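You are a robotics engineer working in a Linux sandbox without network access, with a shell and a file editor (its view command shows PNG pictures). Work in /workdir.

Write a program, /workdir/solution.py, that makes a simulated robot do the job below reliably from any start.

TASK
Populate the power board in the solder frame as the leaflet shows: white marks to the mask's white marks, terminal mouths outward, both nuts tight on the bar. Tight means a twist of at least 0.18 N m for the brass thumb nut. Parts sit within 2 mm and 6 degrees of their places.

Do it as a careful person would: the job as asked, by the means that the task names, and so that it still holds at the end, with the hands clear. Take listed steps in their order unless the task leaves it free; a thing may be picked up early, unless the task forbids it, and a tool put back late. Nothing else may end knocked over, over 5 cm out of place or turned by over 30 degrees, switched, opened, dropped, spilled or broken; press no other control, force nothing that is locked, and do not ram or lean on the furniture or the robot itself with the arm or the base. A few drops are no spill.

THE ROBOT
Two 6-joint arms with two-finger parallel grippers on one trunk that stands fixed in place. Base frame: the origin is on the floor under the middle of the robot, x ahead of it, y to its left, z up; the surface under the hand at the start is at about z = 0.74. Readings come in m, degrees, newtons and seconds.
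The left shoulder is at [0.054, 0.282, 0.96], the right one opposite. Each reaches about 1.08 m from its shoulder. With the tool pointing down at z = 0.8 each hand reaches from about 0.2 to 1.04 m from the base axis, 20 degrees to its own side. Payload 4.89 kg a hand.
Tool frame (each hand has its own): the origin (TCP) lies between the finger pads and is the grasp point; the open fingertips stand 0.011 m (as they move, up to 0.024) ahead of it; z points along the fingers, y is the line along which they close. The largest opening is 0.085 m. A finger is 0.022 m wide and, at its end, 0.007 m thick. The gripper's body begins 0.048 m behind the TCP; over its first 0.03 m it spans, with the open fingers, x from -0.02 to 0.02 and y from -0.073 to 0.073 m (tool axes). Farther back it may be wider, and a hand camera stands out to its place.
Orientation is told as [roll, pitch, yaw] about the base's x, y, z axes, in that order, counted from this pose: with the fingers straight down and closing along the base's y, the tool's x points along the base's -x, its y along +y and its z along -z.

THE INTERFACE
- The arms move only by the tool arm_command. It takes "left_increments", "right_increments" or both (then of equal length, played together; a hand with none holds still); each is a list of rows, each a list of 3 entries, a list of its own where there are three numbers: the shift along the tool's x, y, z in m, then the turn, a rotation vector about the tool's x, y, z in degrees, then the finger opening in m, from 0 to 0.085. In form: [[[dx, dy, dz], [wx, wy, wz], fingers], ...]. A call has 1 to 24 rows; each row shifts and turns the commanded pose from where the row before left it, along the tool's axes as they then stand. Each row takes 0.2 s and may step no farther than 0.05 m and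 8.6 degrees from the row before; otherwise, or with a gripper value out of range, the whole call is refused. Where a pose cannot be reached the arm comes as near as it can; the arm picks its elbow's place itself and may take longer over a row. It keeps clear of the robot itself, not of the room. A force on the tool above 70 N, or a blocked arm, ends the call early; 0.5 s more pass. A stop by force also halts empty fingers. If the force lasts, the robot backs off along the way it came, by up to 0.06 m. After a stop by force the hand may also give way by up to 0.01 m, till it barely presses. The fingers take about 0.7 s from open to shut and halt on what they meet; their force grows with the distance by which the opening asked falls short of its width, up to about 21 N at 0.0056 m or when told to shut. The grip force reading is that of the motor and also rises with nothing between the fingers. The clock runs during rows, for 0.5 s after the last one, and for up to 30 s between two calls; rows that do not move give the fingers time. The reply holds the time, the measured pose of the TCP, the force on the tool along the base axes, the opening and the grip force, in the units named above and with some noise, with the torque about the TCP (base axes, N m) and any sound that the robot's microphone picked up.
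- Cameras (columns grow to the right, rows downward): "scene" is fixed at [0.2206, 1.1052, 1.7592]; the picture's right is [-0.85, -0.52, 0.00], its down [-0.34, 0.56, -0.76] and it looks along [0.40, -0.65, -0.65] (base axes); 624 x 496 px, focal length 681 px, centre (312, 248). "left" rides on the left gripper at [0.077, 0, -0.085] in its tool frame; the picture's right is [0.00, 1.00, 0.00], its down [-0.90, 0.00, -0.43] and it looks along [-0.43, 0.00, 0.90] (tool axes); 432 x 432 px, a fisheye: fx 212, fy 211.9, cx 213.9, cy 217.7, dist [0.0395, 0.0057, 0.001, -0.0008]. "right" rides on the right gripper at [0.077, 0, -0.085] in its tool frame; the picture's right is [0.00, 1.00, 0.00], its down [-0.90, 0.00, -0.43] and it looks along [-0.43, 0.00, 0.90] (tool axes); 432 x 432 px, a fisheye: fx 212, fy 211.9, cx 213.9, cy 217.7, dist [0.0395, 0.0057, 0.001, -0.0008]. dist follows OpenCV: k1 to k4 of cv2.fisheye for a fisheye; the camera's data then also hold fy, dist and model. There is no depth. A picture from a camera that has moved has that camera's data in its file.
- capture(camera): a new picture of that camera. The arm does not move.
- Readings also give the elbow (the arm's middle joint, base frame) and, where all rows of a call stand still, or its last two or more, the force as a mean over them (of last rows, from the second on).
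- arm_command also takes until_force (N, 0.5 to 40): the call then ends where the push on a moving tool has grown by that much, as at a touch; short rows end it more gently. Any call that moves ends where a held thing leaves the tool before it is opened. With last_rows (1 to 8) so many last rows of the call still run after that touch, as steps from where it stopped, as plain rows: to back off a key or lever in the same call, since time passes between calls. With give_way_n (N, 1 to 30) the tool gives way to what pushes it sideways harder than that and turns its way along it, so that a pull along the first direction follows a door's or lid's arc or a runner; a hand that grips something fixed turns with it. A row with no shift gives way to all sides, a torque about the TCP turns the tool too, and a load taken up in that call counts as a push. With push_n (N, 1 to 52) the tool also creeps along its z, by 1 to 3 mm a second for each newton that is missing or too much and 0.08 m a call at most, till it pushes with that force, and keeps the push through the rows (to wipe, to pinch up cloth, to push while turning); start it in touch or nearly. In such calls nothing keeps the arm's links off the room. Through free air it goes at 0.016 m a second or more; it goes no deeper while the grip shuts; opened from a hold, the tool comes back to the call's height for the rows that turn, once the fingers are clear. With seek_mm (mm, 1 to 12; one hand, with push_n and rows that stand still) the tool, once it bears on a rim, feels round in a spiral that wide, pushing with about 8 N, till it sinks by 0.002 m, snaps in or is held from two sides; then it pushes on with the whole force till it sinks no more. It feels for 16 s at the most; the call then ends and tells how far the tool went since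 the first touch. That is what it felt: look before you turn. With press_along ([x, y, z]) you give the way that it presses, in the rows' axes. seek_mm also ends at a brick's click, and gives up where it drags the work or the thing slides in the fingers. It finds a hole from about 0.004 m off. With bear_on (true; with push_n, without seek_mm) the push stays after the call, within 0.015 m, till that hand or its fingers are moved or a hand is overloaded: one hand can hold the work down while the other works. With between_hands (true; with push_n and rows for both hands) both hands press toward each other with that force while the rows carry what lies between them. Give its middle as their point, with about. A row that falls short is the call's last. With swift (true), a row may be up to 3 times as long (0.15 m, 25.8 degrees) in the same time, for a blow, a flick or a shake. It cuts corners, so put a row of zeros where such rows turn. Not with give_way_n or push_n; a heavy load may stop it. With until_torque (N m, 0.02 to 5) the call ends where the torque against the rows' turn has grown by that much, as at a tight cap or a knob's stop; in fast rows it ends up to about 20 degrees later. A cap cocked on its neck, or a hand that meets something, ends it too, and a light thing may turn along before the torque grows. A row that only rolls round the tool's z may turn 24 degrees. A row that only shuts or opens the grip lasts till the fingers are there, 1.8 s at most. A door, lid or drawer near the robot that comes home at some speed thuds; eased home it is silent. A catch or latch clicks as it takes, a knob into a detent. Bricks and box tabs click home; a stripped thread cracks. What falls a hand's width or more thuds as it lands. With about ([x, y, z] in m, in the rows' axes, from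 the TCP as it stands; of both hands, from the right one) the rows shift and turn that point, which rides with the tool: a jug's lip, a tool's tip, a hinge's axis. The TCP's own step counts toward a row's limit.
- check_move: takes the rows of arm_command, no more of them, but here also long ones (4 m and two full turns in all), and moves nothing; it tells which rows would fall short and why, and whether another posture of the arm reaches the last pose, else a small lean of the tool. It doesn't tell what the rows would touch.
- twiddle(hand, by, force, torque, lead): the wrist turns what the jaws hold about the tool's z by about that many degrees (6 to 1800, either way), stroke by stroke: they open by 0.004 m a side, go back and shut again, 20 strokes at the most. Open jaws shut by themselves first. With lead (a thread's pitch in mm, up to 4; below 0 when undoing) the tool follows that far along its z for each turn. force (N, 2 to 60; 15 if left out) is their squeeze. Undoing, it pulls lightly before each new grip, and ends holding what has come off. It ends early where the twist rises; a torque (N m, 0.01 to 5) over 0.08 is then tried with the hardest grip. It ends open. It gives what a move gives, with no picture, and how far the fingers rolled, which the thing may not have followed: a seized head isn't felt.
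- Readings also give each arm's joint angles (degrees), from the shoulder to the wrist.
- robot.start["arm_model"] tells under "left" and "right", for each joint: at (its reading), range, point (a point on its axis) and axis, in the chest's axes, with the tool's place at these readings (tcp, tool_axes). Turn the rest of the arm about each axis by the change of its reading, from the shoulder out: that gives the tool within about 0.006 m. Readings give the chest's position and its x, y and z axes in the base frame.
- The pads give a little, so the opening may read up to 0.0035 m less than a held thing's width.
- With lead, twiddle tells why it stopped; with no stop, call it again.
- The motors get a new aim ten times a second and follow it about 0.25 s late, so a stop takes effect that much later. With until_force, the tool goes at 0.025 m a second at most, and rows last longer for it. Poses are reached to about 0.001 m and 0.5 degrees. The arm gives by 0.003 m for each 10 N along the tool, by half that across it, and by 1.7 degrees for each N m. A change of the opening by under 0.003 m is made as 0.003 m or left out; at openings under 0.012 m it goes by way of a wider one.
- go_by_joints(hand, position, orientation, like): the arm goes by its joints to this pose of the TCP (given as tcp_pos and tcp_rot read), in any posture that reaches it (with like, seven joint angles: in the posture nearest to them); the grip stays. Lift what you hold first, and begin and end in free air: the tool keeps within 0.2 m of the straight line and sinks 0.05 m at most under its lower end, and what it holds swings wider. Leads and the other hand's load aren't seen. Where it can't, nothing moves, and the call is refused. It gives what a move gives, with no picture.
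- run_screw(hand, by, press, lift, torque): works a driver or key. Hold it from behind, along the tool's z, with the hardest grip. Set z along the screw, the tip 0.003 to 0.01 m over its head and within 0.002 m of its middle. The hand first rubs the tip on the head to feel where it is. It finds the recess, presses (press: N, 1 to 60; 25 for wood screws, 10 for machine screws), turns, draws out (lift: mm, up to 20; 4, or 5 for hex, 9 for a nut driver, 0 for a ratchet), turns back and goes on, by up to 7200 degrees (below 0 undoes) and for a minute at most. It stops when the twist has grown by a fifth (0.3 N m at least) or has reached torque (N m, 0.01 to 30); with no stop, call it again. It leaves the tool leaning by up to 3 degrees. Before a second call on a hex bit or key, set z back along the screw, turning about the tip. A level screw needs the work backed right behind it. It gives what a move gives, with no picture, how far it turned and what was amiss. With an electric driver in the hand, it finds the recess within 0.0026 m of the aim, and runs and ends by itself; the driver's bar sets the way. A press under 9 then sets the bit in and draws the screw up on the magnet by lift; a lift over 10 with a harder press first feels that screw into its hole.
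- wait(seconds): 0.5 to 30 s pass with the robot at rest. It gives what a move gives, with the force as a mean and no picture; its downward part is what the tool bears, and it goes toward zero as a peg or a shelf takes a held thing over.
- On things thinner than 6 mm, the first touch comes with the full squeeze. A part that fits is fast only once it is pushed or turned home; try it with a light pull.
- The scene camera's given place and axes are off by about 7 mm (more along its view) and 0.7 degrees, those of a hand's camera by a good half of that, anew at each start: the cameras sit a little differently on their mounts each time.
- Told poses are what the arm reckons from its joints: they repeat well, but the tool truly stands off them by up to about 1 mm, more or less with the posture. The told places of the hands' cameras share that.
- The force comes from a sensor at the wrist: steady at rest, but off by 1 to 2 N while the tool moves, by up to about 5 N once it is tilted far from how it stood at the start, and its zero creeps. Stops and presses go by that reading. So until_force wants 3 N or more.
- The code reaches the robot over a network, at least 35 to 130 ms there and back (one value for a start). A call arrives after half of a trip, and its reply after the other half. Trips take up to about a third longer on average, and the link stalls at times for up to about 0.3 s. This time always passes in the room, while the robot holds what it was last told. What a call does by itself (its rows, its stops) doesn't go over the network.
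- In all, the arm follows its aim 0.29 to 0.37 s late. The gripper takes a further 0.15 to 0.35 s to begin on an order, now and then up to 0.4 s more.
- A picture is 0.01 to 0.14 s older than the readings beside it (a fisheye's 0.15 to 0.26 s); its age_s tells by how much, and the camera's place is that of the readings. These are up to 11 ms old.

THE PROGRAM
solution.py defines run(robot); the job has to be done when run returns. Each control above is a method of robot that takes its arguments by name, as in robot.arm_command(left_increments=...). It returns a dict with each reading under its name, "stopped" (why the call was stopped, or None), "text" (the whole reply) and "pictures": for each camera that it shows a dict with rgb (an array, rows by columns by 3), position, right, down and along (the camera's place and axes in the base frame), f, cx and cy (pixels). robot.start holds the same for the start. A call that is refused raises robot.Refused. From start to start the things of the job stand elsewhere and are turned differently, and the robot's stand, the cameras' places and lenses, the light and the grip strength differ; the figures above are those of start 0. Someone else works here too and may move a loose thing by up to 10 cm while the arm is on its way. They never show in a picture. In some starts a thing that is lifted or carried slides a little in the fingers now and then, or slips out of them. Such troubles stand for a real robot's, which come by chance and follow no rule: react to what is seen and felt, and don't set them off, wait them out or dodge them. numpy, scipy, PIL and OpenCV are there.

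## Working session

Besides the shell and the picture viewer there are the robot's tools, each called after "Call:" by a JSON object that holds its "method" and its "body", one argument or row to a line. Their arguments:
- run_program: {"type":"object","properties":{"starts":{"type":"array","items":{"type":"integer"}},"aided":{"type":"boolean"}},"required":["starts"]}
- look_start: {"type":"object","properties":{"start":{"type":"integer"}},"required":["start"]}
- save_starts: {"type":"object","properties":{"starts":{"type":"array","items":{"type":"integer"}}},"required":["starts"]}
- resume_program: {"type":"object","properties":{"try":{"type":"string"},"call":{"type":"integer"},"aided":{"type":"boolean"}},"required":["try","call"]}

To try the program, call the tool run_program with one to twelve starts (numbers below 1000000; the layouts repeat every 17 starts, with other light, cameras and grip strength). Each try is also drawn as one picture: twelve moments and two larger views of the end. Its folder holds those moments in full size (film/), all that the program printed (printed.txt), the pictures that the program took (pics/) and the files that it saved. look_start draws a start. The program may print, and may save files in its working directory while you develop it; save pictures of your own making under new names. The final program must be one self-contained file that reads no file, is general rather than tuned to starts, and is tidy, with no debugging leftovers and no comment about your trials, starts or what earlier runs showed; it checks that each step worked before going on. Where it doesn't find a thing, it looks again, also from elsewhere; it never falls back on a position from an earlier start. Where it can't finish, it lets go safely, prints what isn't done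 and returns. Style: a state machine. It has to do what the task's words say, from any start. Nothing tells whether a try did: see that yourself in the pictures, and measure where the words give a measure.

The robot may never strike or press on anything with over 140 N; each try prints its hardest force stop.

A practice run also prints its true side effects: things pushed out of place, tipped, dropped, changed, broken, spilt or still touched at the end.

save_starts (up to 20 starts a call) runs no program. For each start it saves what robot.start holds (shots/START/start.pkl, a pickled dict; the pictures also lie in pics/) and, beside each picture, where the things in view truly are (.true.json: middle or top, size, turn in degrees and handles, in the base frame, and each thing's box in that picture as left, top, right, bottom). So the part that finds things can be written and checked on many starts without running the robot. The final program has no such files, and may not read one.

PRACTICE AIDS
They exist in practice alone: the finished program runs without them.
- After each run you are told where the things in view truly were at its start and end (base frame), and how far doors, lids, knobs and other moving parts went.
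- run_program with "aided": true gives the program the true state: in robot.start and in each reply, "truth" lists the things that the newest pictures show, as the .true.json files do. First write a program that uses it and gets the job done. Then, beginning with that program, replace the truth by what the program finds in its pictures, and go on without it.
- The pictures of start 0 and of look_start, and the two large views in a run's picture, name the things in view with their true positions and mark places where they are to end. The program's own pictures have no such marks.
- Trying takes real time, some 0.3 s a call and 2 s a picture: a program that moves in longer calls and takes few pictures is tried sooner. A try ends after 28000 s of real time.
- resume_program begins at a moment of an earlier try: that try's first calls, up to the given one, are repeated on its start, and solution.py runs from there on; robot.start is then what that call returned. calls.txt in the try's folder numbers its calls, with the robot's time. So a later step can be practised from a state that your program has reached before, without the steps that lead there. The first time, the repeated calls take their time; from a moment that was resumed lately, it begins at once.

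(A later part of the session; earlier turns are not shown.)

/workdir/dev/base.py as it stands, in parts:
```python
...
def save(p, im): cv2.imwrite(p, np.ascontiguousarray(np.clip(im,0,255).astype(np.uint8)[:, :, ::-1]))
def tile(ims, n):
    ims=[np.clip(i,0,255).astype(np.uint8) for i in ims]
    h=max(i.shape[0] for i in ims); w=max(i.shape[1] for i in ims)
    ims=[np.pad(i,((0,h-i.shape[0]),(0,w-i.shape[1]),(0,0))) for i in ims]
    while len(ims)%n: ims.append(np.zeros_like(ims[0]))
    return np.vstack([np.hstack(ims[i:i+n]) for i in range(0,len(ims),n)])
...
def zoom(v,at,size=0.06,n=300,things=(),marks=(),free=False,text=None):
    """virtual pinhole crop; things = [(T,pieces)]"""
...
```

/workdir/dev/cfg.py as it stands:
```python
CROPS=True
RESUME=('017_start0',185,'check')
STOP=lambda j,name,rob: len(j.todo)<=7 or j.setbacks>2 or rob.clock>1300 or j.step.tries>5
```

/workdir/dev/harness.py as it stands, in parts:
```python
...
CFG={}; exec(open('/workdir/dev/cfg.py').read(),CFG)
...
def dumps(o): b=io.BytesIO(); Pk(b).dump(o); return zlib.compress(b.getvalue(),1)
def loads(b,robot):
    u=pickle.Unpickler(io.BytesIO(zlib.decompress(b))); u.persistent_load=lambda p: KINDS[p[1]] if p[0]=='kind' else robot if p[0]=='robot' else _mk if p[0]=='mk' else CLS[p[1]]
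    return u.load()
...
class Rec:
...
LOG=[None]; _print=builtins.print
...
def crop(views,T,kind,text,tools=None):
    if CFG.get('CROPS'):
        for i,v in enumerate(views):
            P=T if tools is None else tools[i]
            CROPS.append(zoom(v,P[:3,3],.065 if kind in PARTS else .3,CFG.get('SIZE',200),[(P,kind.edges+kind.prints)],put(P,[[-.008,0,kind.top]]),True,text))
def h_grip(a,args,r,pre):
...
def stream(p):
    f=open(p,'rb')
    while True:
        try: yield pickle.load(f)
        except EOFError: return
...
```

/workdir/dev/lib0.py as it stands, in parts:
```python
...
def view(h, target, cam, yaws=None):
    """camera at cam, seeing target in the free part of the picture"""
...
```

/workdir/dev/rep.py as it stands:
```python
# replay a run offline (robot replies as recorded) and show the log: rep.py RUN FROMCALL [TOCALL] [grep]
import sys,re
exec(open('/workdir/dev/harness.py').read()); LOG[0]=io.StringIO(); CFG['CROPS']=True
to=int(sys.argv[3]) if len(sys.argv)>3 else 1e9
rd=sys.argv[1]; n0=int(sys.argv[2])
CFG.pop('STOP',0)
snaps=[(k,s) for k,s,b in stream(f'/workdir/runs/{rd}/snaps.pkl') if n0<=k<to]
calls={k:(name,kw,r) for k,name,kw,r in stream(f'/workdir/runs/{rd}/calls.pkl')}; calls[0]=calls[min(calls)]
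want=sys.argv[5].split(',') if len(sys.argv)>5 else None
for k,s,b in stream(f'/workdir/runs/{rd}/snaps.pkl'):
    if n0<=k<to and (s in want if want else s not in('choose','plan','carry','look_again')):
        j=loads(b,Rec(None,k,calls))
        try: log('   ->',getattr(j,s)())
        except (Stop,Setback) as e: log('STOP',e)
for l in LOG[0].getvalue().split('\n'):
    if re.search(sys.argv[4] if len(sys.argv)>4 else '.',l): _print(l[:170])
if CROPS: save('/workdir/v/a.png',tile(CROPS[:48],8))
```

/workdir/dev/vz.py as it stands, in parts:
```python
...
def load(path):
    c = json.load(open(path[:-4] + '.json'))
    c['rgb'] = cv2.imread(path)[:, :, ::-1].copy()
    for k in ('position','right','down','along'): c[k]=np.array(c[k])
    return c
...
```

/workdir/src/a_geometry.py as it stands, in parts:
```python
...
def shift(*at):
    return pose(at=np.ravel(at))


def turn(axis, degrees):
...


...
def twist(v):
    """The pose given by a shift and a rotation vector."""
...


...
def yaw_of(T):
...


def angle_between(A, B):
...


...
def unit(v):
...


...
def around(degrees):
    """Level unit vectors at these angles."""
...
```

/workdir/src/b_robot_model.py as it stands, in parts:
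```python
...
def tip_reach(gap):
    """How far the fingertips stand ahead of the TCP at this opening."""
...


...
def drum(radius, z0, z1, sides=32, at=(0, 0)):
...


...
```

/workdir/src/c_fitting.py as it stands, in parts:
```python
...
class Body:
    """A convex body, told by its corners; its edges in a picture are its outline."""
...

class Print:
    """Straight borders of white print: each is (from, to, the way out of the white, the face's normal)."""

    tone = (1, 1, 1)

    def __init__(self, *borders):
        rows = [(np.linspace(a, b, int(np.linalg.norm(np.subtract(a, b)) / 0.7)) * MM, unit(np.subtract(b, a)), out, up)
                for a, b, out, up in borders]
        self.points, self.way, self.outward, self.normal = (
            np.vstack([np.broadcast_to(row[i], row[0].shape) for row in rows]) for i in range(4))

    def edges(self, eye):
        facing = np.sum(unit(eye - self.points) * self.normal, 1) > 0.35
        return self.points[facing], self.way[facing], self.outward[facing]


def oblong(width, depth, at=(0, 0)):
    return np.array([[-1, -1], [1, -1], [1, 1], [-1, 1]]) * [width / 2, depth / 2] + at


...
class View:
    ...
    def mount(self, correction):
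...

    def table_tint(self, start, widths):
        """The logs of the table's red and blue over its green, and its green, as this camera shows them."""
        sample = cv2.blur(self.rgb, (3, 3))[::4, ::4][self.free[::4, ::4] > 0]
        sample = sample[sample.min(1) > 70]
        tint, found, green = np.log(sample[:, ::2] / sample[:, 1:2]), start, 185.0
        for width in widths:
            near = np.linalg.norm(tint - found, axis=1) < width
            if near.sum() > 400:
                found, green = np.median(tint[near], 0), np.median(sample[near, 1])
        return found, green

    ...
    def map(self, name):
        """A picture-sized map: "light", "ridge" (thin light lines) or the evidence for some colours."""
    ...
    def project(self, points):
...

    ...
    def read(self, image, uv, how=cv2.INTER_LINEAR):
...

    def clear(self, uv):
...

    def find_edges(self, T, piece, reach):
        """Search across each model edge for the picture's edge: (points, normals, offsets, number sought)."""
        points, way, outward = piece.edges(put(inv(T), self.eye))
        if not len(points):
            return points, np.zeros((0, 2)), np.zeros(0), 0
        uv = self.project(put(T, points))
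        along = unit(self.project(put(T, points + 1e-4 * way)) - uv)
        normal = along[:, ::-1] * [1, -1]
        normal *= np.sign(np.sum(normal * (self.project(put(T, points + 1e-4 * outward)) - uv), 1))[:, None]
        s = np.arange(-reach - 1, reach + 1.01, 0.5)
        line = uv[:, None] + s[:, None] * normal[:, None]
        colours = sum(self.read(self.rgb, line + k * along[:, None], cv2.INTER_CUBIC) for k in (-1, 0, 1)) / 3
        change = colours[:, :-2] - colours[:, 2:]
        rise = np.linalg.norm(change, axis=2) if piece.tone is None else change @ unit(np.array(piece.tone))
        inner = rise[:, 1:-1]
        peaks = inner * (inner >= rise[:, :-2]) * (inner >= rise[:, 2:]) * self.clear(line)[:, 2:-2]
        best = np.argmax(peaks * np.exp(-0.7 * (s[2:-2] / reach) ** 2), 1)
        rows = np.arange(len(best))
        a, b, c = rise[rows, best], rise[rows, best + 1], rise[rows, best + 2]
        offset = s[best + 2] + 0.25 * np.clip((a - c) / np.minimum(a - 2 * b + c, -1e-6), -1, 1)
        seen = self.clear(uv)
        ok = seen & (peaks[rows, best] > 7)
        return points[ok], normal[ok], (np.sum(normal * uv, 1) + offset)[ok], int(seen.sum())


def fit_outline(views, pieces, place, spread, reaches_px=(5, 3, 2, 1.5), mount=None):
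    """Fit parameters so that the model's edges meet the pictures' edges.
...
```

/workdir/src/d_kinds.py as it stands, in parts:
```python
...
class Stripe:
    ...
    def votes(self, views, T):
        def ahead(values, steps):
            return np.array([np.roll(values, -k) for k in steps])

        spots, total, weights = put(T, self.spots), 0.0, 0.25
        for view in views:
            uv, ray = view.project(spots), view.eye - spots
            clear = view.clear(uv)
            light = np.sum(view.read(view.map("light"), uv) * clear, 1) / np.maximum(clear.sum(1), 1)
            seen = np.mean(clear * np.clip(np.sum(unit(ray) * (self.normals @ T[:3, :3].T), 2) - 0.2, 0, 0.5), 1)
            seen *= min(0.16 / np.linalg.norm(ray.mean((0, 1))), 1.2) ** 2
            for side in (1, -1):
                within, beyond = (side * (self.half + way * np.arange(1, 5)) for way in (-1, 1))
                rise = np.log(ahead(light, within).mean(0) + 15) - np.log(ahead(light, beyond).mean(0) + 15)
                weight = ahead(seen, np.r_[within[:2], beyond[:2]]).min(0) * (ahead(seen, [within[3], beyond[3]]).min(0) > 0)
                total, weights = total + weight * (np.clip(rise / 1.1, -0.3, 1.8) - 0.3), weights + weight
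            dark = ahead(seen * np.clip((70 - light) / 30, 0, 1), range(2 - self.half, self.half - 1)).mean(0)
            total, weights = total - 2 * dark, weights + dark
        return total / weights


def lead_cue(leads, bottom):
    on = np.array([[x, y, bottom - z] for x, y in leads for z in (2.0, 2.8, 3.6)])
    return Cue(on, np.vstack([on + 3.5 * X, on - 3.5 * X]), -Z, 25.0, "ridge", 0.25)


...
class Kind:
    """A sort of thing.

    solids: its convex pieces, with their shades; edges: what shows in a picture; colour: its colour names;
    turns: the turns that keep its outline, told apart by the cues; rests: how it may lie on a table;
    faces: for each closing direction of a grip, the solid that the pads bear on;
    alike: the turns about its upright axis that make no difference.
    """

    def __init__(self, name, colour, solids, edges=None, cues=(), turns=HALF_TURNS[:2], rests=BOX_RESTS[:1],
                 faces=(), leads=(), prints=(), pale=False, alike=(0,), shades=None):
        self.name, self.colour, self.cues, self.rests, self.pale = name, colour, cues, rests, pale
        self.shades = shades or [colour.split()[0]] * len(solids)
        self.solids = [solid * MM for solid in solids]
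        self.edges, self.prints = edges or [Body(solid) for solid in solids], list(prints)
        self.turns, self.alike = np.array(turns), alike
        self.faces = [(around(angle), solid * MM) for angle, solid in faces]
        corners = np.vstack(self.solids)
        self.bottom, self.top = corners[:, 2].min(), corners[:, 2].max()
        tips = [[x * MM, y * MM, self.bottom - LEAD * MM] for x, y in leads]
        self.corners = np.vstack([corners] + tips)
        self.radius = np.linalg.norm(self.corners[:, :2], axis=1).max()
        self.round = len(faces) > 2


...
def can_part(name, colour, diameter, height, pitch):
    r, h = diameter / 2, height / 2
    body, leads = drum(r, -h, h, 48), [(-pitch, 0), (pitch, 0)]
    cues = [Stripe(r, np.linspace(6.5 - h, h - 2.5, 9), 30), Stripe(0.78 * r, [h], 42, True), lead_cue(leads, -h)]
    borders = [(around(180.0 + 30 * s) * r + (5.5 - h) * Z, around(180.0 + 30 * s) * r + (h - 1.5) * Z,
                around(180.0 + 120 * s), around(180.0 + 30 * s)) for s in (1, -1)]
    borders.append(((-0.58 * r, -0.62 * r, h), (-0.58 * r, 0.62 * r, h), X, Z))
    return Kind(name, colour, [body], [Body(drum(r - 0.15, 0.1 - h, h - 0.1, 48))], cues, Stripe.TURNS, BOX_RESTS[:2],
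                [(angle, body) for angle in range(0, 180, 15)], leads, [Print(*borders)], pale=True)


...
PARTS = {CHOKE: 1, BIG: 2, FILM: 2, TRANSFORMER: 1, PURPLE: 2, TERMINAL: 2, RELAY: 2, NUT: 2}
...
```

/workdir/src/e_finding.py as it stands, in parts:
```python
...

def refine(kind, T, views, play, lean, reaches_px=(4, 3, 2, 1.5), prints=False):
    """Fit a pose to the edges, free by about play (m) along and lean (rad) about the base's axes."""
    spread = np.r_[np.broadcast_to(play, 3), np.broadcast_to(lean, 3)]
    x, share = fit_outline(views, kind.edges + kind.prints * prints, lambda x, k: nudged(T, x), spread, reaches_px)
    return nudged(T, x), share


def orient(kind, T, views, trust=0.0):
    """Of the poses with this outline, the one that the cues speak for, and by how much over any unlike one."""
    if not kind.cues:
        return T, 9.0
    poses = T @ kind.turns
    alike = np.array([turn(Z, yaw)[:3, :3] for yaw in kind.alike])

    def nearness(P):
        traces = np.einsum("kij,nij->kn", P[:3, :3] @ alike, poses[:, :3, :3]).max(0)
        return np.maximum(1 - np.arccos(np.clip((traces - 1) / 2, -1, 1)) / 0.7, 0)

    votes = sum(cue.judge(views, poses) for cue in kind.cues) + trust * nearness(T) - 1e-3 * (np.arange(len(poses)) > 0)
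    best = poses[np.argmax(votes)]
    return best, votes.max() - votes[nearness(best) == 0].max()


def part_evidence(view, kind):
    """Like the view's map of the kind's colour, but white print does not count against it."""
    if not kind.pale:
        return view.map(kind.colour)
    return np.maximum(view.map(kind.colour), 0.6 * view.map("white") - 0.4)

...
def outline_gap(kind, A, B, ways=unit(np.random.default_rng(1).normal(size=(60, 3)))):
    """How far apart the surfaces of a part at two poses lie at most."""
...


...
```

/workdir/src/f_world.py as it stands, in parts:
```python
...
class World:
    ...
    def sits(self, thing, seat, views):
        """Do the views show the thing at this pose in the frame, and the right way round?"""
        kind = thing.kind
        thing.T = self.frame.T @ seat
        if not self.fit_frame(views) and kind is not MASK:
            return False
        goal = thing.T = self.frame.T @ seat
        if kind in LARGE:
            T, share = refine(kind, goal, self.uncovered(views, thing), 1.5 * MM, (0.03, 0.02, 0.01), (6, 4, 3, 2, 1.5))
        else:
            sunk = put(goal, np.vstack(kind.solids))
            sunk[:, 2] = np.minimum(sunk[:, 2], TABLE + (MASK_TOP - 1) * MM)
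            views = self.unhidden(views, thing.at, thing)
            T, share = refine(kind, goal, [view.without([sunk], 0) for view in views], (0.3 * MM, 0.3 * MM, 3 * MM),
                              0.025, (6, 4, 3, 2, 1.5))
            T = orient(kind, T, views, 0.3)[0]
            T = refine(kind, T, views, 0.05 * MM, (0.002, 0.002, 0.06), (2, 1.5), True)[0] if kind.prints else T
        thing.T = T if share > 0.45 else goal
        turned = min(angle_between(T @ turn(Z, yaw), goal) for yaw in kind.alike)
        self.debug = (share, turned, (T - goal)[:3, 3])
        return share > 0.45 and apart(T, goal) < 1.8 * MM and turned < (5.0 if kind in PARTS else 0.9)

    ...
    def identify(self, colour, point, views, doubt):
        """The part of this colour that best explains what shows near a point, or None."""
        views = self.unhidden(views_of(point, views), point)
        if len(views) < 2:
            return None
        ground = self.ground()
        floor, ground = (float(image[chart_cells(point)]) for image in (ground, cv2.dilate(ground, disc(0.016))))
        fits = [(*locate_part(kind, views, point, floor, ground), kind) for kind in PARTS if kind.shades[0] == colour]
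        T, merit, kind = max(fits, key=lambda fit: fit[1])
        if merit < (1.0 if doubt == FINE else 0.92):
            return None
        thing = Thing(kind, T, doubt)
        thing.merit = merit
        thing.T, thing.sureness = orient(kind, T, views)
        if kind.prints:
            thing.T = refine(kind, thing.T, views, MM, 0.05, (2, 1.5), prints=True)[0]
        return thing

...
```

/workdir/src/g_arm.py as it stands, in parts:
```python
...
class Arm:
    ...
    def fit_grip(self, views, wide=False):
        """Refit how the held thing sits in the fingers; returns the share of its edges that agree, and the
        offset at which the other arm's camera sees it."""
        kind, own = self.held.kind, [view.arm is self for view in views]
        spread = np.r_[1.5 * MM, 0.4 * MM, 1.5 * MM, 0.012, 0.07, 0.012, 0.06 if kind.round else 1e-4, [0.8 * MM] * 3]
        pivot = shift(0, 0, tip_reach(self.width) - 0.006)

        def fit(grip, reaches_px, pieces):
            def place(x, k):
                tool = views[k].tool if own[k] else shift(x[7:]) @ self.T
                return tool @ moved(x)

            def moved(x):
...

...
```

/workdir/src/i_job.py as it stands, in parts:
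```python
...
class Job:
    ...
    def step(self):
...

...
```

View /workdir/v/a.png

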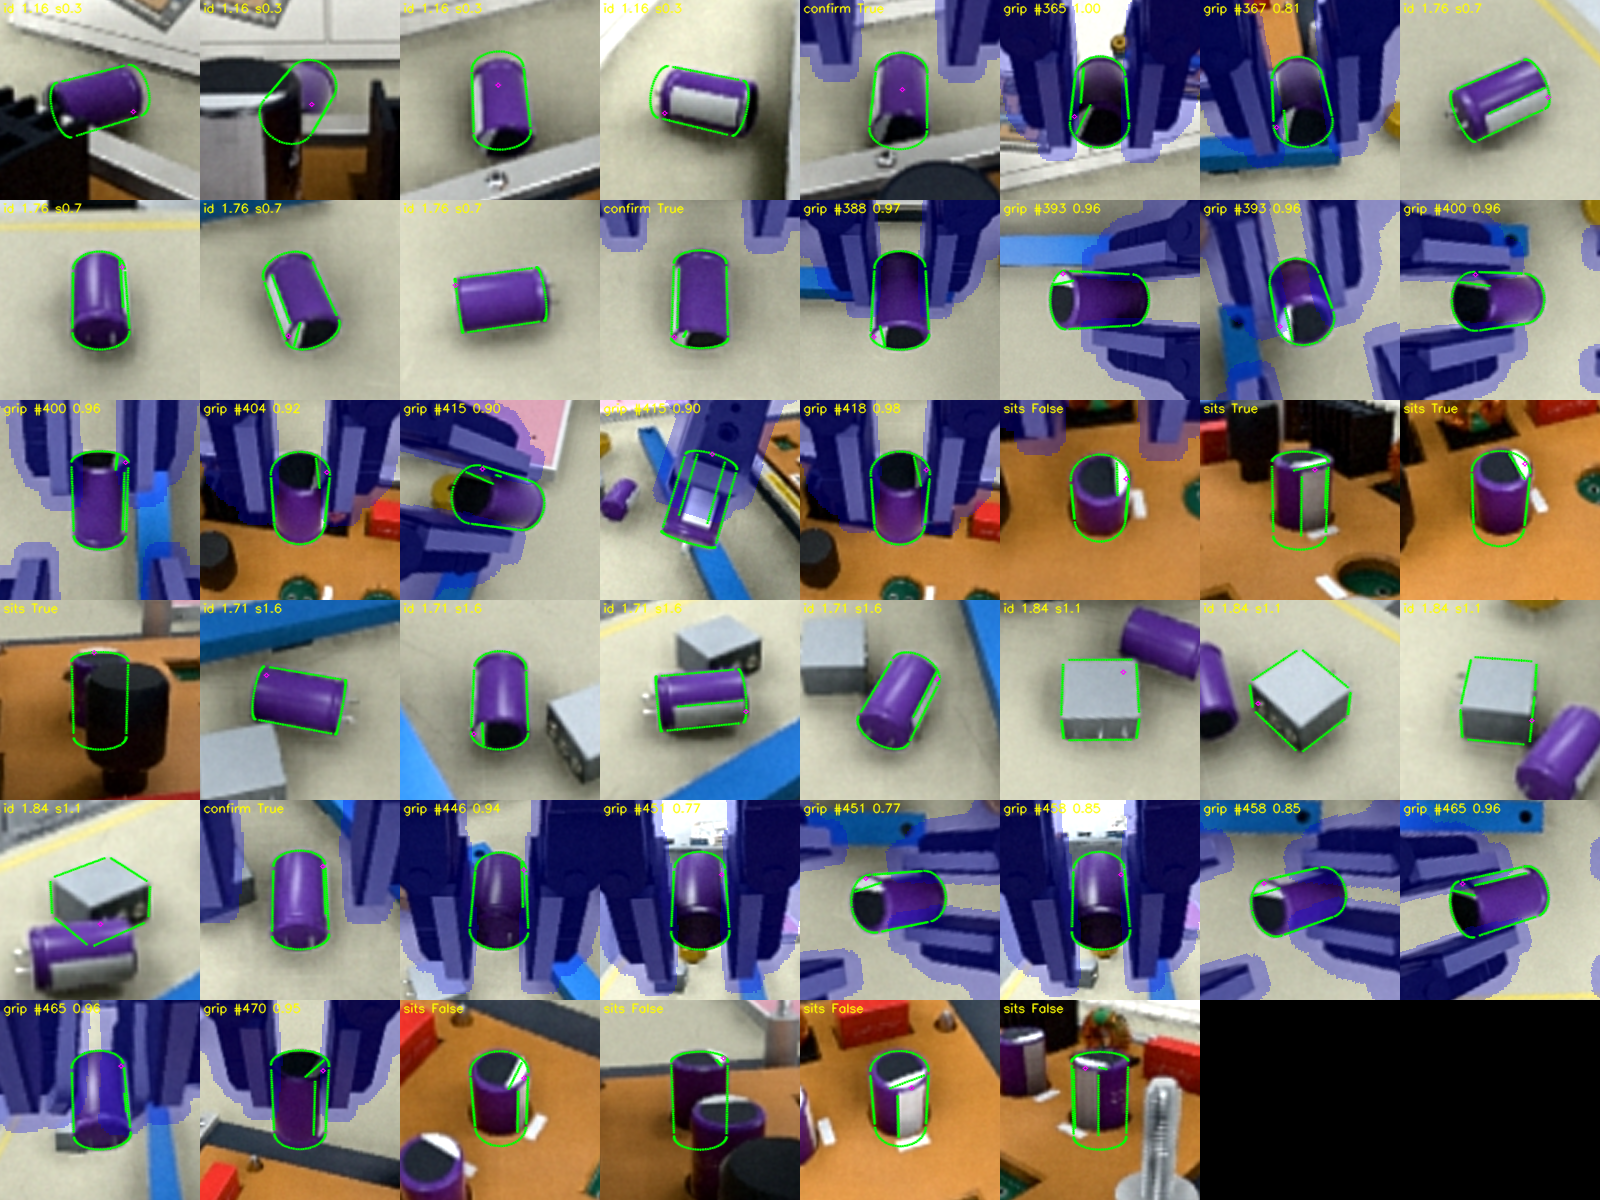

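```bash
cd /workdir; cat > dev/calls.py <<'E'
import sys,pickle,numpy as np
np.set_printoptions(precision=2,suppress=True,linewidth=200)
f=open(f'/workdir/runs/{sys.argv[1]}/calls.pkl','rb'); want=set()
for a in sys.argv[2:]:
    p=a.split('-'); want|=set(range(int(p[0]),int(p[-1])+1))
while True:
    try: n,name,kw,r=pickle.load(f)
    except EOFError: break
    if n in want and name!='capture':
        s=next((k[:-11] for k in kw if k.endswith('_increments')),kw.get('hand','left'))
        o={k:v for k,v in kw.items() if 'incr' not in k and k!='press_along'}
        print(n,'t%.1f'%r['clock'],s[0],len(kw.get(s+'_increments',[])),o or '',np.array(r[s+'_tcp_pos'])*1000,r[s+'_tcp_rot'],'F',r[s+'_contact_force'],'M',r[s+'_wrist_torque'],'g%.1f'%(r[s+'_finger_gap']*1000),r[s+'_grip_force'],(r['stopped'] or '').split('): ')[-1][:90],*[f'{k}={v}' for k,v in r.items() if not k.startswith(('left','right','chest')) and k not in('text','clock','stopped','pictures','truth')])
E
python3 dev/calls.py 018_start0 219-223 279-282 324-326 405-408 420-422 472-473
```

```text
220 t499.9 l 1  [939.9 176.6 865.8] [-0.1, -13.6, -63.9] F [0.3, -1.0, -0.6] M [0.12, 0.06, -0.01] g24.8 20.3 
221 t503.9 l 17 {'until_force': 4.0} [939.8 176.7 807.3] [-0.2, -13.2, -63.4] F [0.4, -1.0, 0.3] M [0.15, 0.07, 0.0] g24.8 20.9 the force on the tool changed by as much as was asked; the commanded pose now lies on the  stopped in row 17 (left hand)=the force on the tool changed by as much as was asked; the commanded pose now lies on the row's line, as far along as the tool got
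222 t521.3 l 3 {'push_n': 8, 'seek_mm': 3} [939.8 176.4 803.5] [0.0, -13.1, -63.1] F [0.1, 1.7, 6.7] M [0.26, 0.03, -0.01] g24.8 20.6  the left tool went since the first touch=[0.0001, -0.0003, -0.0036]
223 t523.2 l 2  [939.7 176.5 803.5] [0.1, -13.1, -63.2] F [0.4, -1.3, -0.8] M [0.17, 0.06, -0.02] g28.9 0.1 
279 t628.4 l 1  [937.3  28.9 849.4] [0.4, 46.0, 90.6] F [0.4, -1.6, -1.4] M [0.04, 0.07, -0.04] g12.0 20.6 
280 t632.4 l 17 {'until_force': 4.0} [937.9  29.5 792.6] [0.1, 46.5, 90.2] F [-0.3, -1.0, -1.8] M [0.07, 0.0, 0.02] g12.0 21.1 the force on the tool changed by as much as was asked; the commanded pose now lies on the  stopped in row 17 (left hand)=the force on the tool changed by as much as was asked; the commanded pose now lies on the row's line, as far along as the tool got
281 t650.5 l 3 {'push_n': 8, 'seek_mm': 3} [937.7  29.  786.7] [1.1, 47.6, 91.5] F [-3.9, -3.9, 7.1] M [-0.14, 0.11, -0.05] g12.0 20.8  the left tool went since the first touch=[-0.0005, -0.0002, -0.0007]
282 t652.3 l 2  [937.6  29.2 786.7] [1.0, 47.6, 91.5] F [-0.1, -2.0, -1.7] M [0.03, 0.0, 0.03] g16.0 0.1 
324 t729.5 l 17 {'until_force': 4.0} [894.9 127.7 792.5] [0.4, -2.8, -90.3] F [0.3, -0.7, 0.4] M [0.05, 0.05, -0.01] g27.2 20.9 the force on the tool changed by as much as was asked; the commanded pose now lies on the  stopped in row 16 (left hand)=the force on the tool changed by as much as was asked; the commanded pose now lies on the row's line, as far along as the tool got
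325 t732.0 l 3 {'push_n': 8, 'seek_mm': 3} [894.8 128.2 786.7] [0.1, -2.7, -90.2] F [-0.3, -0.7, 0.9] M [0.06, -0.05, -0.02] g27.2 20.8 it sank and bears again, or is held from two sides; the commanded pose is now the measured the left tool went since the first touch=[0.0, 0.0004, -0.0058] stopped in row 3 (left hand)=it sank and bears again, or is held from two sides; the commanded pose is now the measured one
326 t733.3 l 2  [894.8 128.2 786.6] [0.1, -2.7, -90.2] F [-0.5, -0.3, 0.0] M [0.06, -0.07, -0.02] g31.2 0.1 
405 t886.7 l 2  [894.4  63.1 855. ] [-0.8, 0.3, -5.0] F [-0.3, -0.5, -0.2] M [0.08, -0.04, -0.02] g17.9 20.8 
406 t890.2 l 17 {'until_force': 4.0} [893.8  62.4 799.5] [-0.8, 0.4, -5.0] F [-0.2, -0.7, 0.4] M [0.11, -0.04, -0.03] g17.9 20.8 the force on the tool changed by as much as was asked; the commanded pose now lies on the  stopped in row 14 (left hand)=the force on the tool changed by as much as was asked; the commanded pose now lies on the row's line, as far along as the tool got
407 t907.5 l 3 {'push_n': 8, 'seek_mm': 3} [894.   62.8 790.2] [-0.7, 0.4, -3.9] F [-2.9, -2.7, 8.7] M [0.07, 0.03, 0.0] g17.9 20.5  the left tool went since the first touch=[-0.0001, 0.0003, -0.0094]
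408 t909.5 l 7  [895.   63.8 855.3] [-0.7, 0.4, -5.0] F [-0.3, -0.3, -0.4] M [0.05, -0.02, -0.03] g17.9 20.8 
420 t936.5 l 17 {'until_force': 4.0} [893.4  62.5 794.7] [0.0, 0.9, -10.4] F [0.0, -0.3, 0.9] M [0.05, 0.0, 0.0] g17.9 20.6 the force on the tool changed by as much as was asked; the commanded pose now lies on the  stopped in row 16 (left hand)=the force on the tool changed by as much as was asked; the commanded pose now lies on the row's line, as far along as the tool got
421 t947.2 l 3 {'push_n': 8, 'seek_mm': 3} [892.8  60.8 788.6] [0.7, 0.5, -10.4] F [-1.0, 0.4, 1.2] M [0.11, 0.06, -0.03] g17.9 20.7 it sank and bears again, or is held from two sides; the commanded pose is now the measured the left tool went since the first touch=[-0.0009, -0.0016, -0.0059] stopped in row 3 (left hand)=it sank and bears again, or is held from two sides; the commanded pose is now the measured one
422 t948.9 l 2  [893.3  60.5 788.9] [0.6, 0.4, -10.4] F [-0.4, -0.8, 0.2] M [0.13, -0.07, -0.03] g22.0 0.0 
472 t1048.3 l 17 {'until_force': 4.0} [894.1  24.5 788.1] [0.3, -19.0, -60.7] F [0.1, -2.0, 0.2] M [0.28, -0.01, 0.02] g17.9 20.8 the force on the tool changed by as much as was asked; the commanded pose now lies on the  stopped in row 17 (left hand)=the force on the tool changed by as much as was asked; the commanded pose now lies on the row's line, as far along as the tool got
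473 t1049.6 l 2  [894.1  24.5 788.1] [0.3, -19.0, -60.7] F [-0.2, -1.9, -0.5] M [0.25, -0.01, 0.05] g21.6 0.1 
```

```bash
cd /workdir; cat > dev/t10.py <<'E'
# in-hand fits of cans from perturbed yaws; results relative to the recorded start
import sys
exec(open('/workdir/dev/harness.py').read()); LOG[0]=io.StringIO(); CFG['CROPS']=False; CFG.pop('STOP',0)
CASES=[]
if not os.path.exists('/tmp/grips.pkl') or len(sys.argv)>1:
    _fg=Arm.fit_grip
    def fg(a,views,wide=False):
        if a.held.kind.prints: CASES.append((a.robot.n,dumps((a,views))))
        return _fg(a,views,wide)
    Arm.fit_grip=fg
    for rd in sys.argv[1:]:
        calls={k:(name,kw,r) for k,name,kw,r in stream(f'/workdir/runs/{rd}/calls.pkl')}; calls[0]=calls[min(calls)]
        for k,s,b in stream(f'/workdir/runs/{rd}/snaps.pkl'):
            if s in('pick','hand_over','put_in','inspect','put_aside'):
                j=loads(b,Rec(None,k,calls))
                if j.thing.kind.prints:
                    try: getattr(j,s)()
                    except (Stop,Setback) as e: pass
    pickle.dump(CASES,open('/tmp/grips.pkl','wb')); Arm.fit_grip=_fg
class R: n=0
OUT=[]
for n,b in pickle.load(open('/tmp/grips.pkl','rb')):
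    a,views=loads(b,R()); g0=a.grip; res=[]
    for d in (-14,-5,5,14):
        a.grip=g0@turn(Z,d); sh,off=a.fit_grip(views); res.append(yaw_of(inv(g0)@a.grip))
    _print(n,a.held.kind.name[:6],a.side,len(views),np.round(res,1),'stripe in tool',(-g0[:3,0]).round(2))
    for v in views: OUT.append(zoom(v,(v.tool@a.grip if v.arm is a else a.T@a.grip)[:3,3],.05,200,[(v.tool@a.grip if v.arm is a else shift(off)@a.T@a.grip,a.held.kind.prints)],(),False,'%d'%n))
save('/workdir/v/a.png',tile(OUT[:48],8))
E
python3 dev/t10.py 017_start0 018_start0
python3 - <<'E'
p='/workdir/src/d_kinds.py'; s=open(p).read()
s=s.replace("np.clip(np.sum(unit(ray) * (self.normals @ T[:3, :3].T), 2) - 0.2, 0, 0.5), 1)","np.clip(np.sum(unit(ray) * (self.normals @ T[:3, :3].T), 2) - 0.45, 0, 0.4), 1)")
open(p,'w').write(s)
p='/workdir/src/c_fitting.py'; s=open(p).read()
s=s.replace('''        facing = np.sum(unit(eye - self.points) * self.normal, 1) > 0.35''','''        facing = np.sum(unit(eye - self.points) * self.normal, 1) > np.where(self.normal[:, 2], 0.3, 0.58)''')
s=s.replace("ok = seen & (peaks[rows, best] > 7)","ok = seen & (peaks[rows, best] > (24 if isinstance(piece, Print) else 7))")
open(p,'w').write(s)
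E
echo; python3 dev/t10.py
```

```text
141 large  left 1 [2.3 2.3 2.1 2.3] stripe in tool [-0.    0.71 -0.71]
144 large  left 1 [-18.5 -18.5 -18.5 -18.4] stripe in tool [-0.    0.43 -0.9 ]
164 large  right 1 [-1.3 -1.3 -1.2 -1.2] stripe in tool [ 0.    0.5  -0.87]
170 large  right 2 [11.9 11.9 11.9 11.9] stripe in tool [-0.02  0.67 -0.74]
177 large  left 2 [-0.3 -0.3 -0.3 -0.3] stripe in tool [ 0.82  0.53 -0.21]
181 large  left 1 [18.9 14.6 23.2 18.9] stripe in tool [ 0.65  0.74 -0.19]
202 large  right 1 [ 2.   2.   5.3 14.1] stripe in tool [ 0.   -0.98 -0.18]
207 large  right 2 [-13.5  -1.2   8.7   8.6] stripe in tool [-0.   -0.99 -0.15]
214 large  left 2 [-9.3 -9.3 -9.3 -9.2] stripe in tool [ 0.25 -0.97 -0.07]
219 large  left 1 [-1.7 -1.7 -1.7 -1.7] stripe in tool [ 0.4  -0.91 -0.12]
365 purple left 1 [126.5 126.7 114.4 114.4] stripe in tool [ 0.26 -0.04  0.97]
367 purple left 1 [21.  20.8 19.3 19.3] stripe in tool [-0.09  0.93 -0.37]
388 purple right 1 [18.8 18.7 19.2 20.1] stripe in tool [ 0.    0.98 -0.2 ]
393 purple right 2 [-12.   -1.9  -1.6  -1.5] stripe in tool [0.02 1.   0.09]
400 purple left 2 [-9.  -9.1 -8.2 -8.4] stripe in tool [-0. -1.  0.]
404 purple left 1 [15.8 15.8 12.4 11.9] stripe in tool [ 0.16 -0.99  0.01]
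415 purple left 2 [-14.4 -14.3 -14.4  -7.3] stripe in tool [-0.09 -1.    0.01]
418 purple left 1 [18.1 18.1 18.7 18.6] stripe in tool [ 0.16 -0.99  0.  ]
446 purple right 1 [-7.7 -8.2 -7.2 14. ] stripe in tool [-0. -1.  0.]
451 purple right 2 [26.4 26.4 22.3 27. ] stripe in tool [ 0.01 -0.99 -0.14]
458 purple right 2 [-11.3  -5.2  -0.9  -0.9] stripe in tool [-0.   -0.96  0.28]
465 purple left 2 [-16.7 -16.7 -16.6 -16.5] stripe in tool [ 0. -1. -0.]
470 purple left 1 [-11.5  -0.8 -13.5 -13.5] stripe in tool [ 0.27 -0.96 -0.09]

141 large  left 1 [2.3 2.3 2.1 2.3] stripe in tool [-0.    0.71 -0.71]
144 large  left 1 [-18.5 -18.5 -18.5 -18.4] stripe in tool [-0.    0.43 -0.9 ]
164 large  right 1 [-1.3 -1.3 -1.2 -1.2] stripe in tool [ 0.    0.5  -0.87]
170 large  right 2 [-9.6 11.7 11.8 11.8] stripe in tool [-0.02  0.67 -0.74]
177 large  left 2 [-0.2 -0.2 -0.3 -0.2] stripe in tool [ 0.82  0.53 -0.21]
181 large  left 1 [22.3 14.6 23.3 23.2] stripe in tool [ 0.65  0.74 -0.19]
202 large  right 1 [-10.7  -4.6   5.3  14.1] stripe in tool [ 0.   -0.98 -0.18]
207 large  right 2 [-12.1 -10.8   8.3   8.3] stripe in tool [-0.   -0.99 -0.15]
214 large  left 2 [-10.2 -10.3 -10.3  -9.8] stripe in tool [ 0.25 -0.97 -0.07]
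219 large  left 1 [-13.4 -13.3 -13.3  -8.6] stripe in tool [ 0.4  -0.91 -0.12]
365 purple left 1 [125.8 125.8 126.7 126.7] stripe in tool [ 0.26 -0.04  0.97]
367 purple left 1 [20.9 20.9 19.4 19.3] stripe in tool [-0.09  0.93 -0.37]
388 purple right 1 [-10.   -8.1   5.2  16.4] stripe in tool [ 0.    0.98 -0.2 ]
393 purple right 2 [-3.2 -3.2 -2.2 -2.2] stripe in tool [0.02 1.   0.09]
400 purple left 2 [-11.1 -15.1  -7.4  -8.7] stripe in tool [-0. -1.  0.]
404 purple left 1 [15.8 15.8 12.4 11.9] stripe in tool [ 0.16 -0.99  0.01]
415 purple left 2 [-14.3 -14.4 -14.5  -7.1] stripe in tool [-0.09 -1.    0.01]
418 purple left 1 [18.1 18.1 18.7 18.6] stripe in tool [ 0.16 -0.99  0.  ]
446 purple right 1 [-13.4  -5.    4.9  14. ] stripe in tool [-0. -1.  0.]
451 purple right 2 [26.4 26.4 22.3 27. ] stripe in tool [ 0.01 -0.99 -0.14]
458 purple right 2 [-4.8 -4.7 -0.9 -0.9] stripe in tool [-0.   -0.96  0.28]
465 purple left 2 [-24.  -20.5 -22.5 -23.7] stripe in tool [ 0. -1. -0.]
470 purple left 1 [-15.  -14.8 -13.5 -13.5] stripe in tool [ 0.27 -0.96 -0.09]
```

View /workdir/v/a.png

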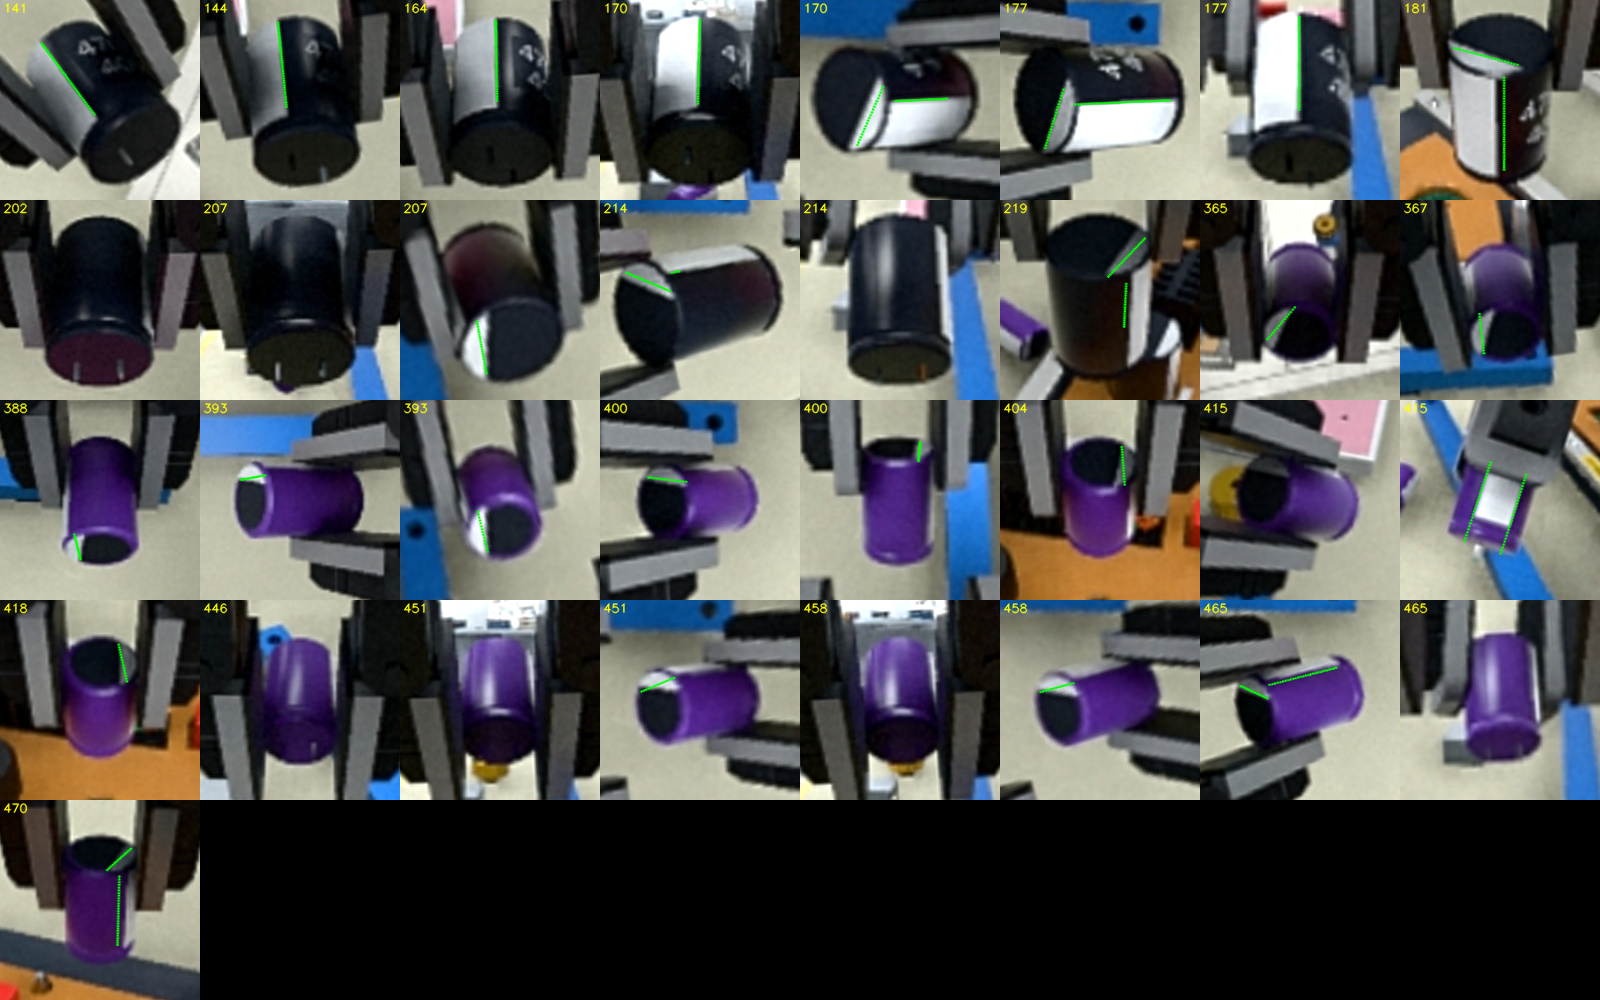

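```bash
cd /workdir; python3 - <<'E'
p='src/c_fitting.py'; s=open(p).read()
a=s.index('class Print:'); b=s.index('def oblong')
s=s[:a]+s[b:]
s=s.replace("(24 if isinstance(piece, Print) else 7)","7")
s=s.replace('''    def table_tint(''','''    def moved(self, step):
        """The same picture, as if the camera had been carried along by this step."""
        other = copy.copy(self)
        other.told = step @ self.told
        other.mount(inv(self.told) @ self.T)
        return other

    def table_tint(''')
open(p,'w').write(s)
p='src/d_kinds.py'; s=open(p).read()
s=s.replace('''def lead_cue(''','''class Border:
    """A straight border of white print: its ends, the way out of the white, and its face's normal."""

    def __init__(self, start, end, outward, normal):
        self.points, self.outward, self.normal = np.linspace(start, end, 16) * MM, outward, normal
        self.slack, self.steepest = ((-1, -0.5, 0, 0.5, 1), 0.3) if normal[2] else ((0,), 0.5)

    def contrast(self, view, T):
        """For a stack of poses: from 0 to 1, how sharply the picture steps from white to dark along the border."""
        def pixels(step):
            return view.project((self.points + step * self.outward) @ T[:, :3, :3].transpose(0, 2, 1) + T[:, None, :3, 3])

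        uv, light = pixels(0.0), view.map("light")
        along = unit(uv[:, -1:] - uv[:, :1])
        out = along[..., ::-1] * [1, -1]
        out = out * np.sign(np.sum(out * (pixels(MM) - uv), -1, keepdims=True))
        ray = unit(view.eye - T[:, :3, :3] @ self.points.mean(0) - T[:, :3, 3])
        seen = view.clear(uv) * np.clip((np.sum(ray * (T[:, :3, :3] @ self.normal), 1) - self.steepest) * 12, 0, 1)[:, None]
        deep = view.read(light, pixels(-1.8 * MM))
        rises = [np.minimum(view.read(light, uv + (k - 0.8) * out), 1.3 * deep) - view.read(light, uv + (k + 0.8) * out)
                 for k in self.slack]
        return np.max([np.mean(seen * np.sqrt(np.clip(rise - 8, 0, 150) / 150), 1) for rise in rises], 0)


def lead_cue(''')
a=s.index('    borders = [(around'); b=s.index('    return Kind(name, colour, [body], [Body(drum(r - 0.15')
s=s[:a]+'''    borders = [Border(around(180.0 + 30 * s) * r + (6 - h) * Z, around(180.0 + 30 * s) * r + (h - 2) * Z,
                      around(180.0 + 120 * s), around(180.0 + 30 * s)) for s in (1, -1)]
    borders.append(Border((-0.58 * r, -0.6 * r, h), (-0.58 * r, 0.6 * r, h), X, Z))
'''+s[b:]
s=s.replace("leads, [Print(*borders)], pale=True","leads, borders, pale=True").replace("prints","borders")
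s=s.replace("    faces: for each closing","    borders: the print that tells a round thing's turn more finely;\n    faces: for each closing")
open(p,'w').write(s)
p='src/e_finding.py'; s=open(p).read()
s=s.replace(", prints=False):","):").replace("kind.edges + kind.prints * prints","kind.edges")
s=s.replace('''    best = poses[np.argmax(votes)]
    return best, votes.max() - votes[nearness(best) == 0].max()
''','''    best = poses[np.argmax(votes)]
    lead = votes.max() - votes[nearness(best) == 0].max()
    if kind.borders:
        yaws = np.arange(-28, 28.5)
        poses = (T if trust and angle_between(best, T) < 32 else best) @ np.array([turn(Z, yaw) for yaw in yaws])
        contrast = sum(border.contrast(view, poses) for view in views for border in kind.borders)
        best = poses[np.argmax(np.convolve(contrast, [0.25, 0.5, 0.25], "same") - 0.08 * (yaws / 12) ** 2)]
    return best, lead
''')
open(p,'w').write(s)
p='src/f_world.py'; s=open(p).read()
s=s.replace('''            T = refine(kind, T, views, 0.05 * MM, (0.002, 0.002, 0.06), (2, 1.5), True)[0] if kind.prints else T
''','')
s=s.replace('''        if kind.prints:
            thing.T = refine(kind, thing.T, views, MM, 0.05, (2, 1.5), prints=True)[0]
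''','')
open(p,'w').write(s)
p='src/g_arm.py'; s=open(p).read()
a=s.index('        kind, own = self.held.kind')
s=s[:a]+'''        kind, pivot = self.held.kind, shift(0, 0, tip_reach(self.width) - 0.006)
        spread = np.r_[1.5 * MM, 0.4 * MM, 1.5 * MM, 0.012, 0.07, 0.012, [0.8 * MM] * 3]
        views = [view.moved(self.T @ inv(view.tool)) if view.arm is self else view for view in views]

        def fit(grip):
            def place(x, k):
                return shift(x[6:] * (views[k].arm is not self)) @ self.T @ pivot @ twist(x) @ inv(pivot) @ grip

            x, share = fit_outline(views, kind.edges, place, spread, (4, 3, 2, 1.5))
            return share, pivot @ twist(x) @ inv(pivot) @ grip, x[6:]

        starts = [(0, 0, 0)] + wide * [(x, z, a) for x in (-4, 0, 4) for z in (-4, 0, 4, 8) for a in (-24, -12, 0, 12, 24)]
        fits = [fit(pivot @ shift(x * MM, 0, z * MM) @ turn(Y, a) @ inv(pivot) @ self.grip) for x, z, a in starts]
        share, grip, offset = max(fits, key=lambda item: item[0] - 8 * outline_gap(kind, item[1], self.grip))
        if share > 0.45:
            views = [view if view.arm is self else view.moved(shift(-offset)) for view in views]
            self.held.T = orient(kind, self.T @ grip, views, 0.35)[0] if kind in PARTS else self.T @ grip
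            self.grip = inv(self.T) @ self.held.T
        return share, offset
'''
open(p,'w').write(s)
E
sed -i 's/kind\.prints/kind.borders/g' src/*.py; sed -i 's/kind.edges+kind.prints/kind.edges+kind.borders/; s/a.held.kind.prints/a.held.kind.borders/g; s/thing.kind.prints/thing.kind.borders/' dev/harness.py dev/t10.py
cat >> dev/base.py <<'E'
Border.edges=lambda s,eye:(s.points[:16*(unit(eye-s.points[8])@s.normal>.2)],)
E
python3 dev/t10.py;  python3 dev/rep.py 018_start0 185 485 'sits|identify (purple|black)' look,check; python3 dev/t10.py >/dev/null
```

```text
141 large  left 1 [2. 2. 2. 2.] stripe in tool [-0.    0.71 -0.71]
144 large  left 1 [-18. -18. -18.  25.] stripe in tool [-0.    0.43 -0.9 ]
164 large  right 1 [-2. -1. -1. -1.] stripe in tool [ 0.    0.5  -0.87]
170 large  right 2 [11. 11. 11. 11.] stripe in tool [-0.02  0.67 -0.74]
177 large  left 2 [-0.   0.  -0.9  0. ] stripe in tool [ 0.82  0.53 -0.21]
181 large  left 1 [15.  15.  14.9 14.9] stripe in tool [ 0.65  0.74 -0.19]
202 large  right 1 [-12.  -5.   5.  14.] stripe in tool [ 0.   -0.98 -0.18]
207 large  right 2 [0. 0. 0. 1.] stripe in tool [-0.   -0.99 -0.15]
214 large  left 2 [-12.9 -11.9 -11.8 -12.8] stripe in tool [ 0.25 -0.97 -0.07]
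219 large  left 1 [-3.9 -3.9 -4.  -3. ] stripe in tool [ 0.4  -0.91 -0.12]
365 purple left 1 [127. 129. 129. 127.] stripe in tool [ 0.26 -0.04  0.97]
367 purple left 1 [17. 11. 14. 15.] stripe in tool [-0.09  0.93 -0.37]
388 purple right 1 [-13.    6.    9.9  13. ] stripe in tool [ 0.    0.98 -0.2 ]
393 purple right 2 [-2. -2.  0.  0.] stripe in tool [0.02 1.   0.09]
400 purple left 2 [-19. -18.   0.   4.] stripe in tool [-0. -1.  0.]
404 purple left 1 [-19.   2.   4.   9.] stripe in tool [ 0.16 -0.99  0.01]
415 purple left 2 [-7. -6. -5. -4.] stripe in tool [-0.09 -1.    0.01]
418 purple left 1 [10.  4.  7.  9.] stripe in tool [ 0.16 -0.99  0.  ]
446 purple right 1 [-14.  -5.   5.  14.] stripe in tool [-0. -1.  0.]
451 purple right 2 [15.  6.  9. 14.] stripe in tool [ 0.01 -0.99 -0.14]
458 purple right 2 [-12.  -8.  -5.   0.] stripe in tool [-0.   -0.96  0.28]
465 purple left 2 [-19.9 -20.  -20.  -20.9] stripe in tool [ 0. -1. -0.]
470 purple left 1 [-3. -3. -3. -3.] stripe in tool [ 0.27 -0.96 -0.09]
    sits True 1 0.71 0.84 [ 0.2 -0.3  0.7]
    identify black [ 840. -136.] large capacitor@[ 848. -141.  752.] z[ 1.   -0.08  0.  ] x[ 0.07  0.98 -0.16] m1.64 s0.7
    sits False 1 0.73 6.06 [-0.2 -0.2  0.8]
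    sits False 1 0.43 0.28 [ 0.   0.  -0.4]
    sits True 3 0.84 1.23 [ 0.5 -0.1  0.1]
    sits True 1 0.74 1.79 [ 0.2  0.1 -0.9]
    sits True 1 0.72 1.59 [ 0.1  0.3 -0.6]
    identify purple [1010.  130.] purple capacitor@[1008.  131.  749.] z[ 0.96 -0.29  0.  ] x[-0.  0.  1.] m1.16 s0.3
    identify purple [692.   2.] purple capacitor@[690.   4. 749.] z[-1.   -0.01 -0.  ] x[ 0.01 -0.98 -0.17] m1.76 s0.4
    sits True 1 0.82 2.97 [ 0.1 -0.1  0.1]
    identify purple [714. 144.] purple capacitor@[715. 145. 749.] z[ 0.52  0.85 -0.  ] x[-0.85  0.52 -0.03] m1.71 s1.1
    sits True 1 0.86 2.32 [0.2 0.1 0. ]
```

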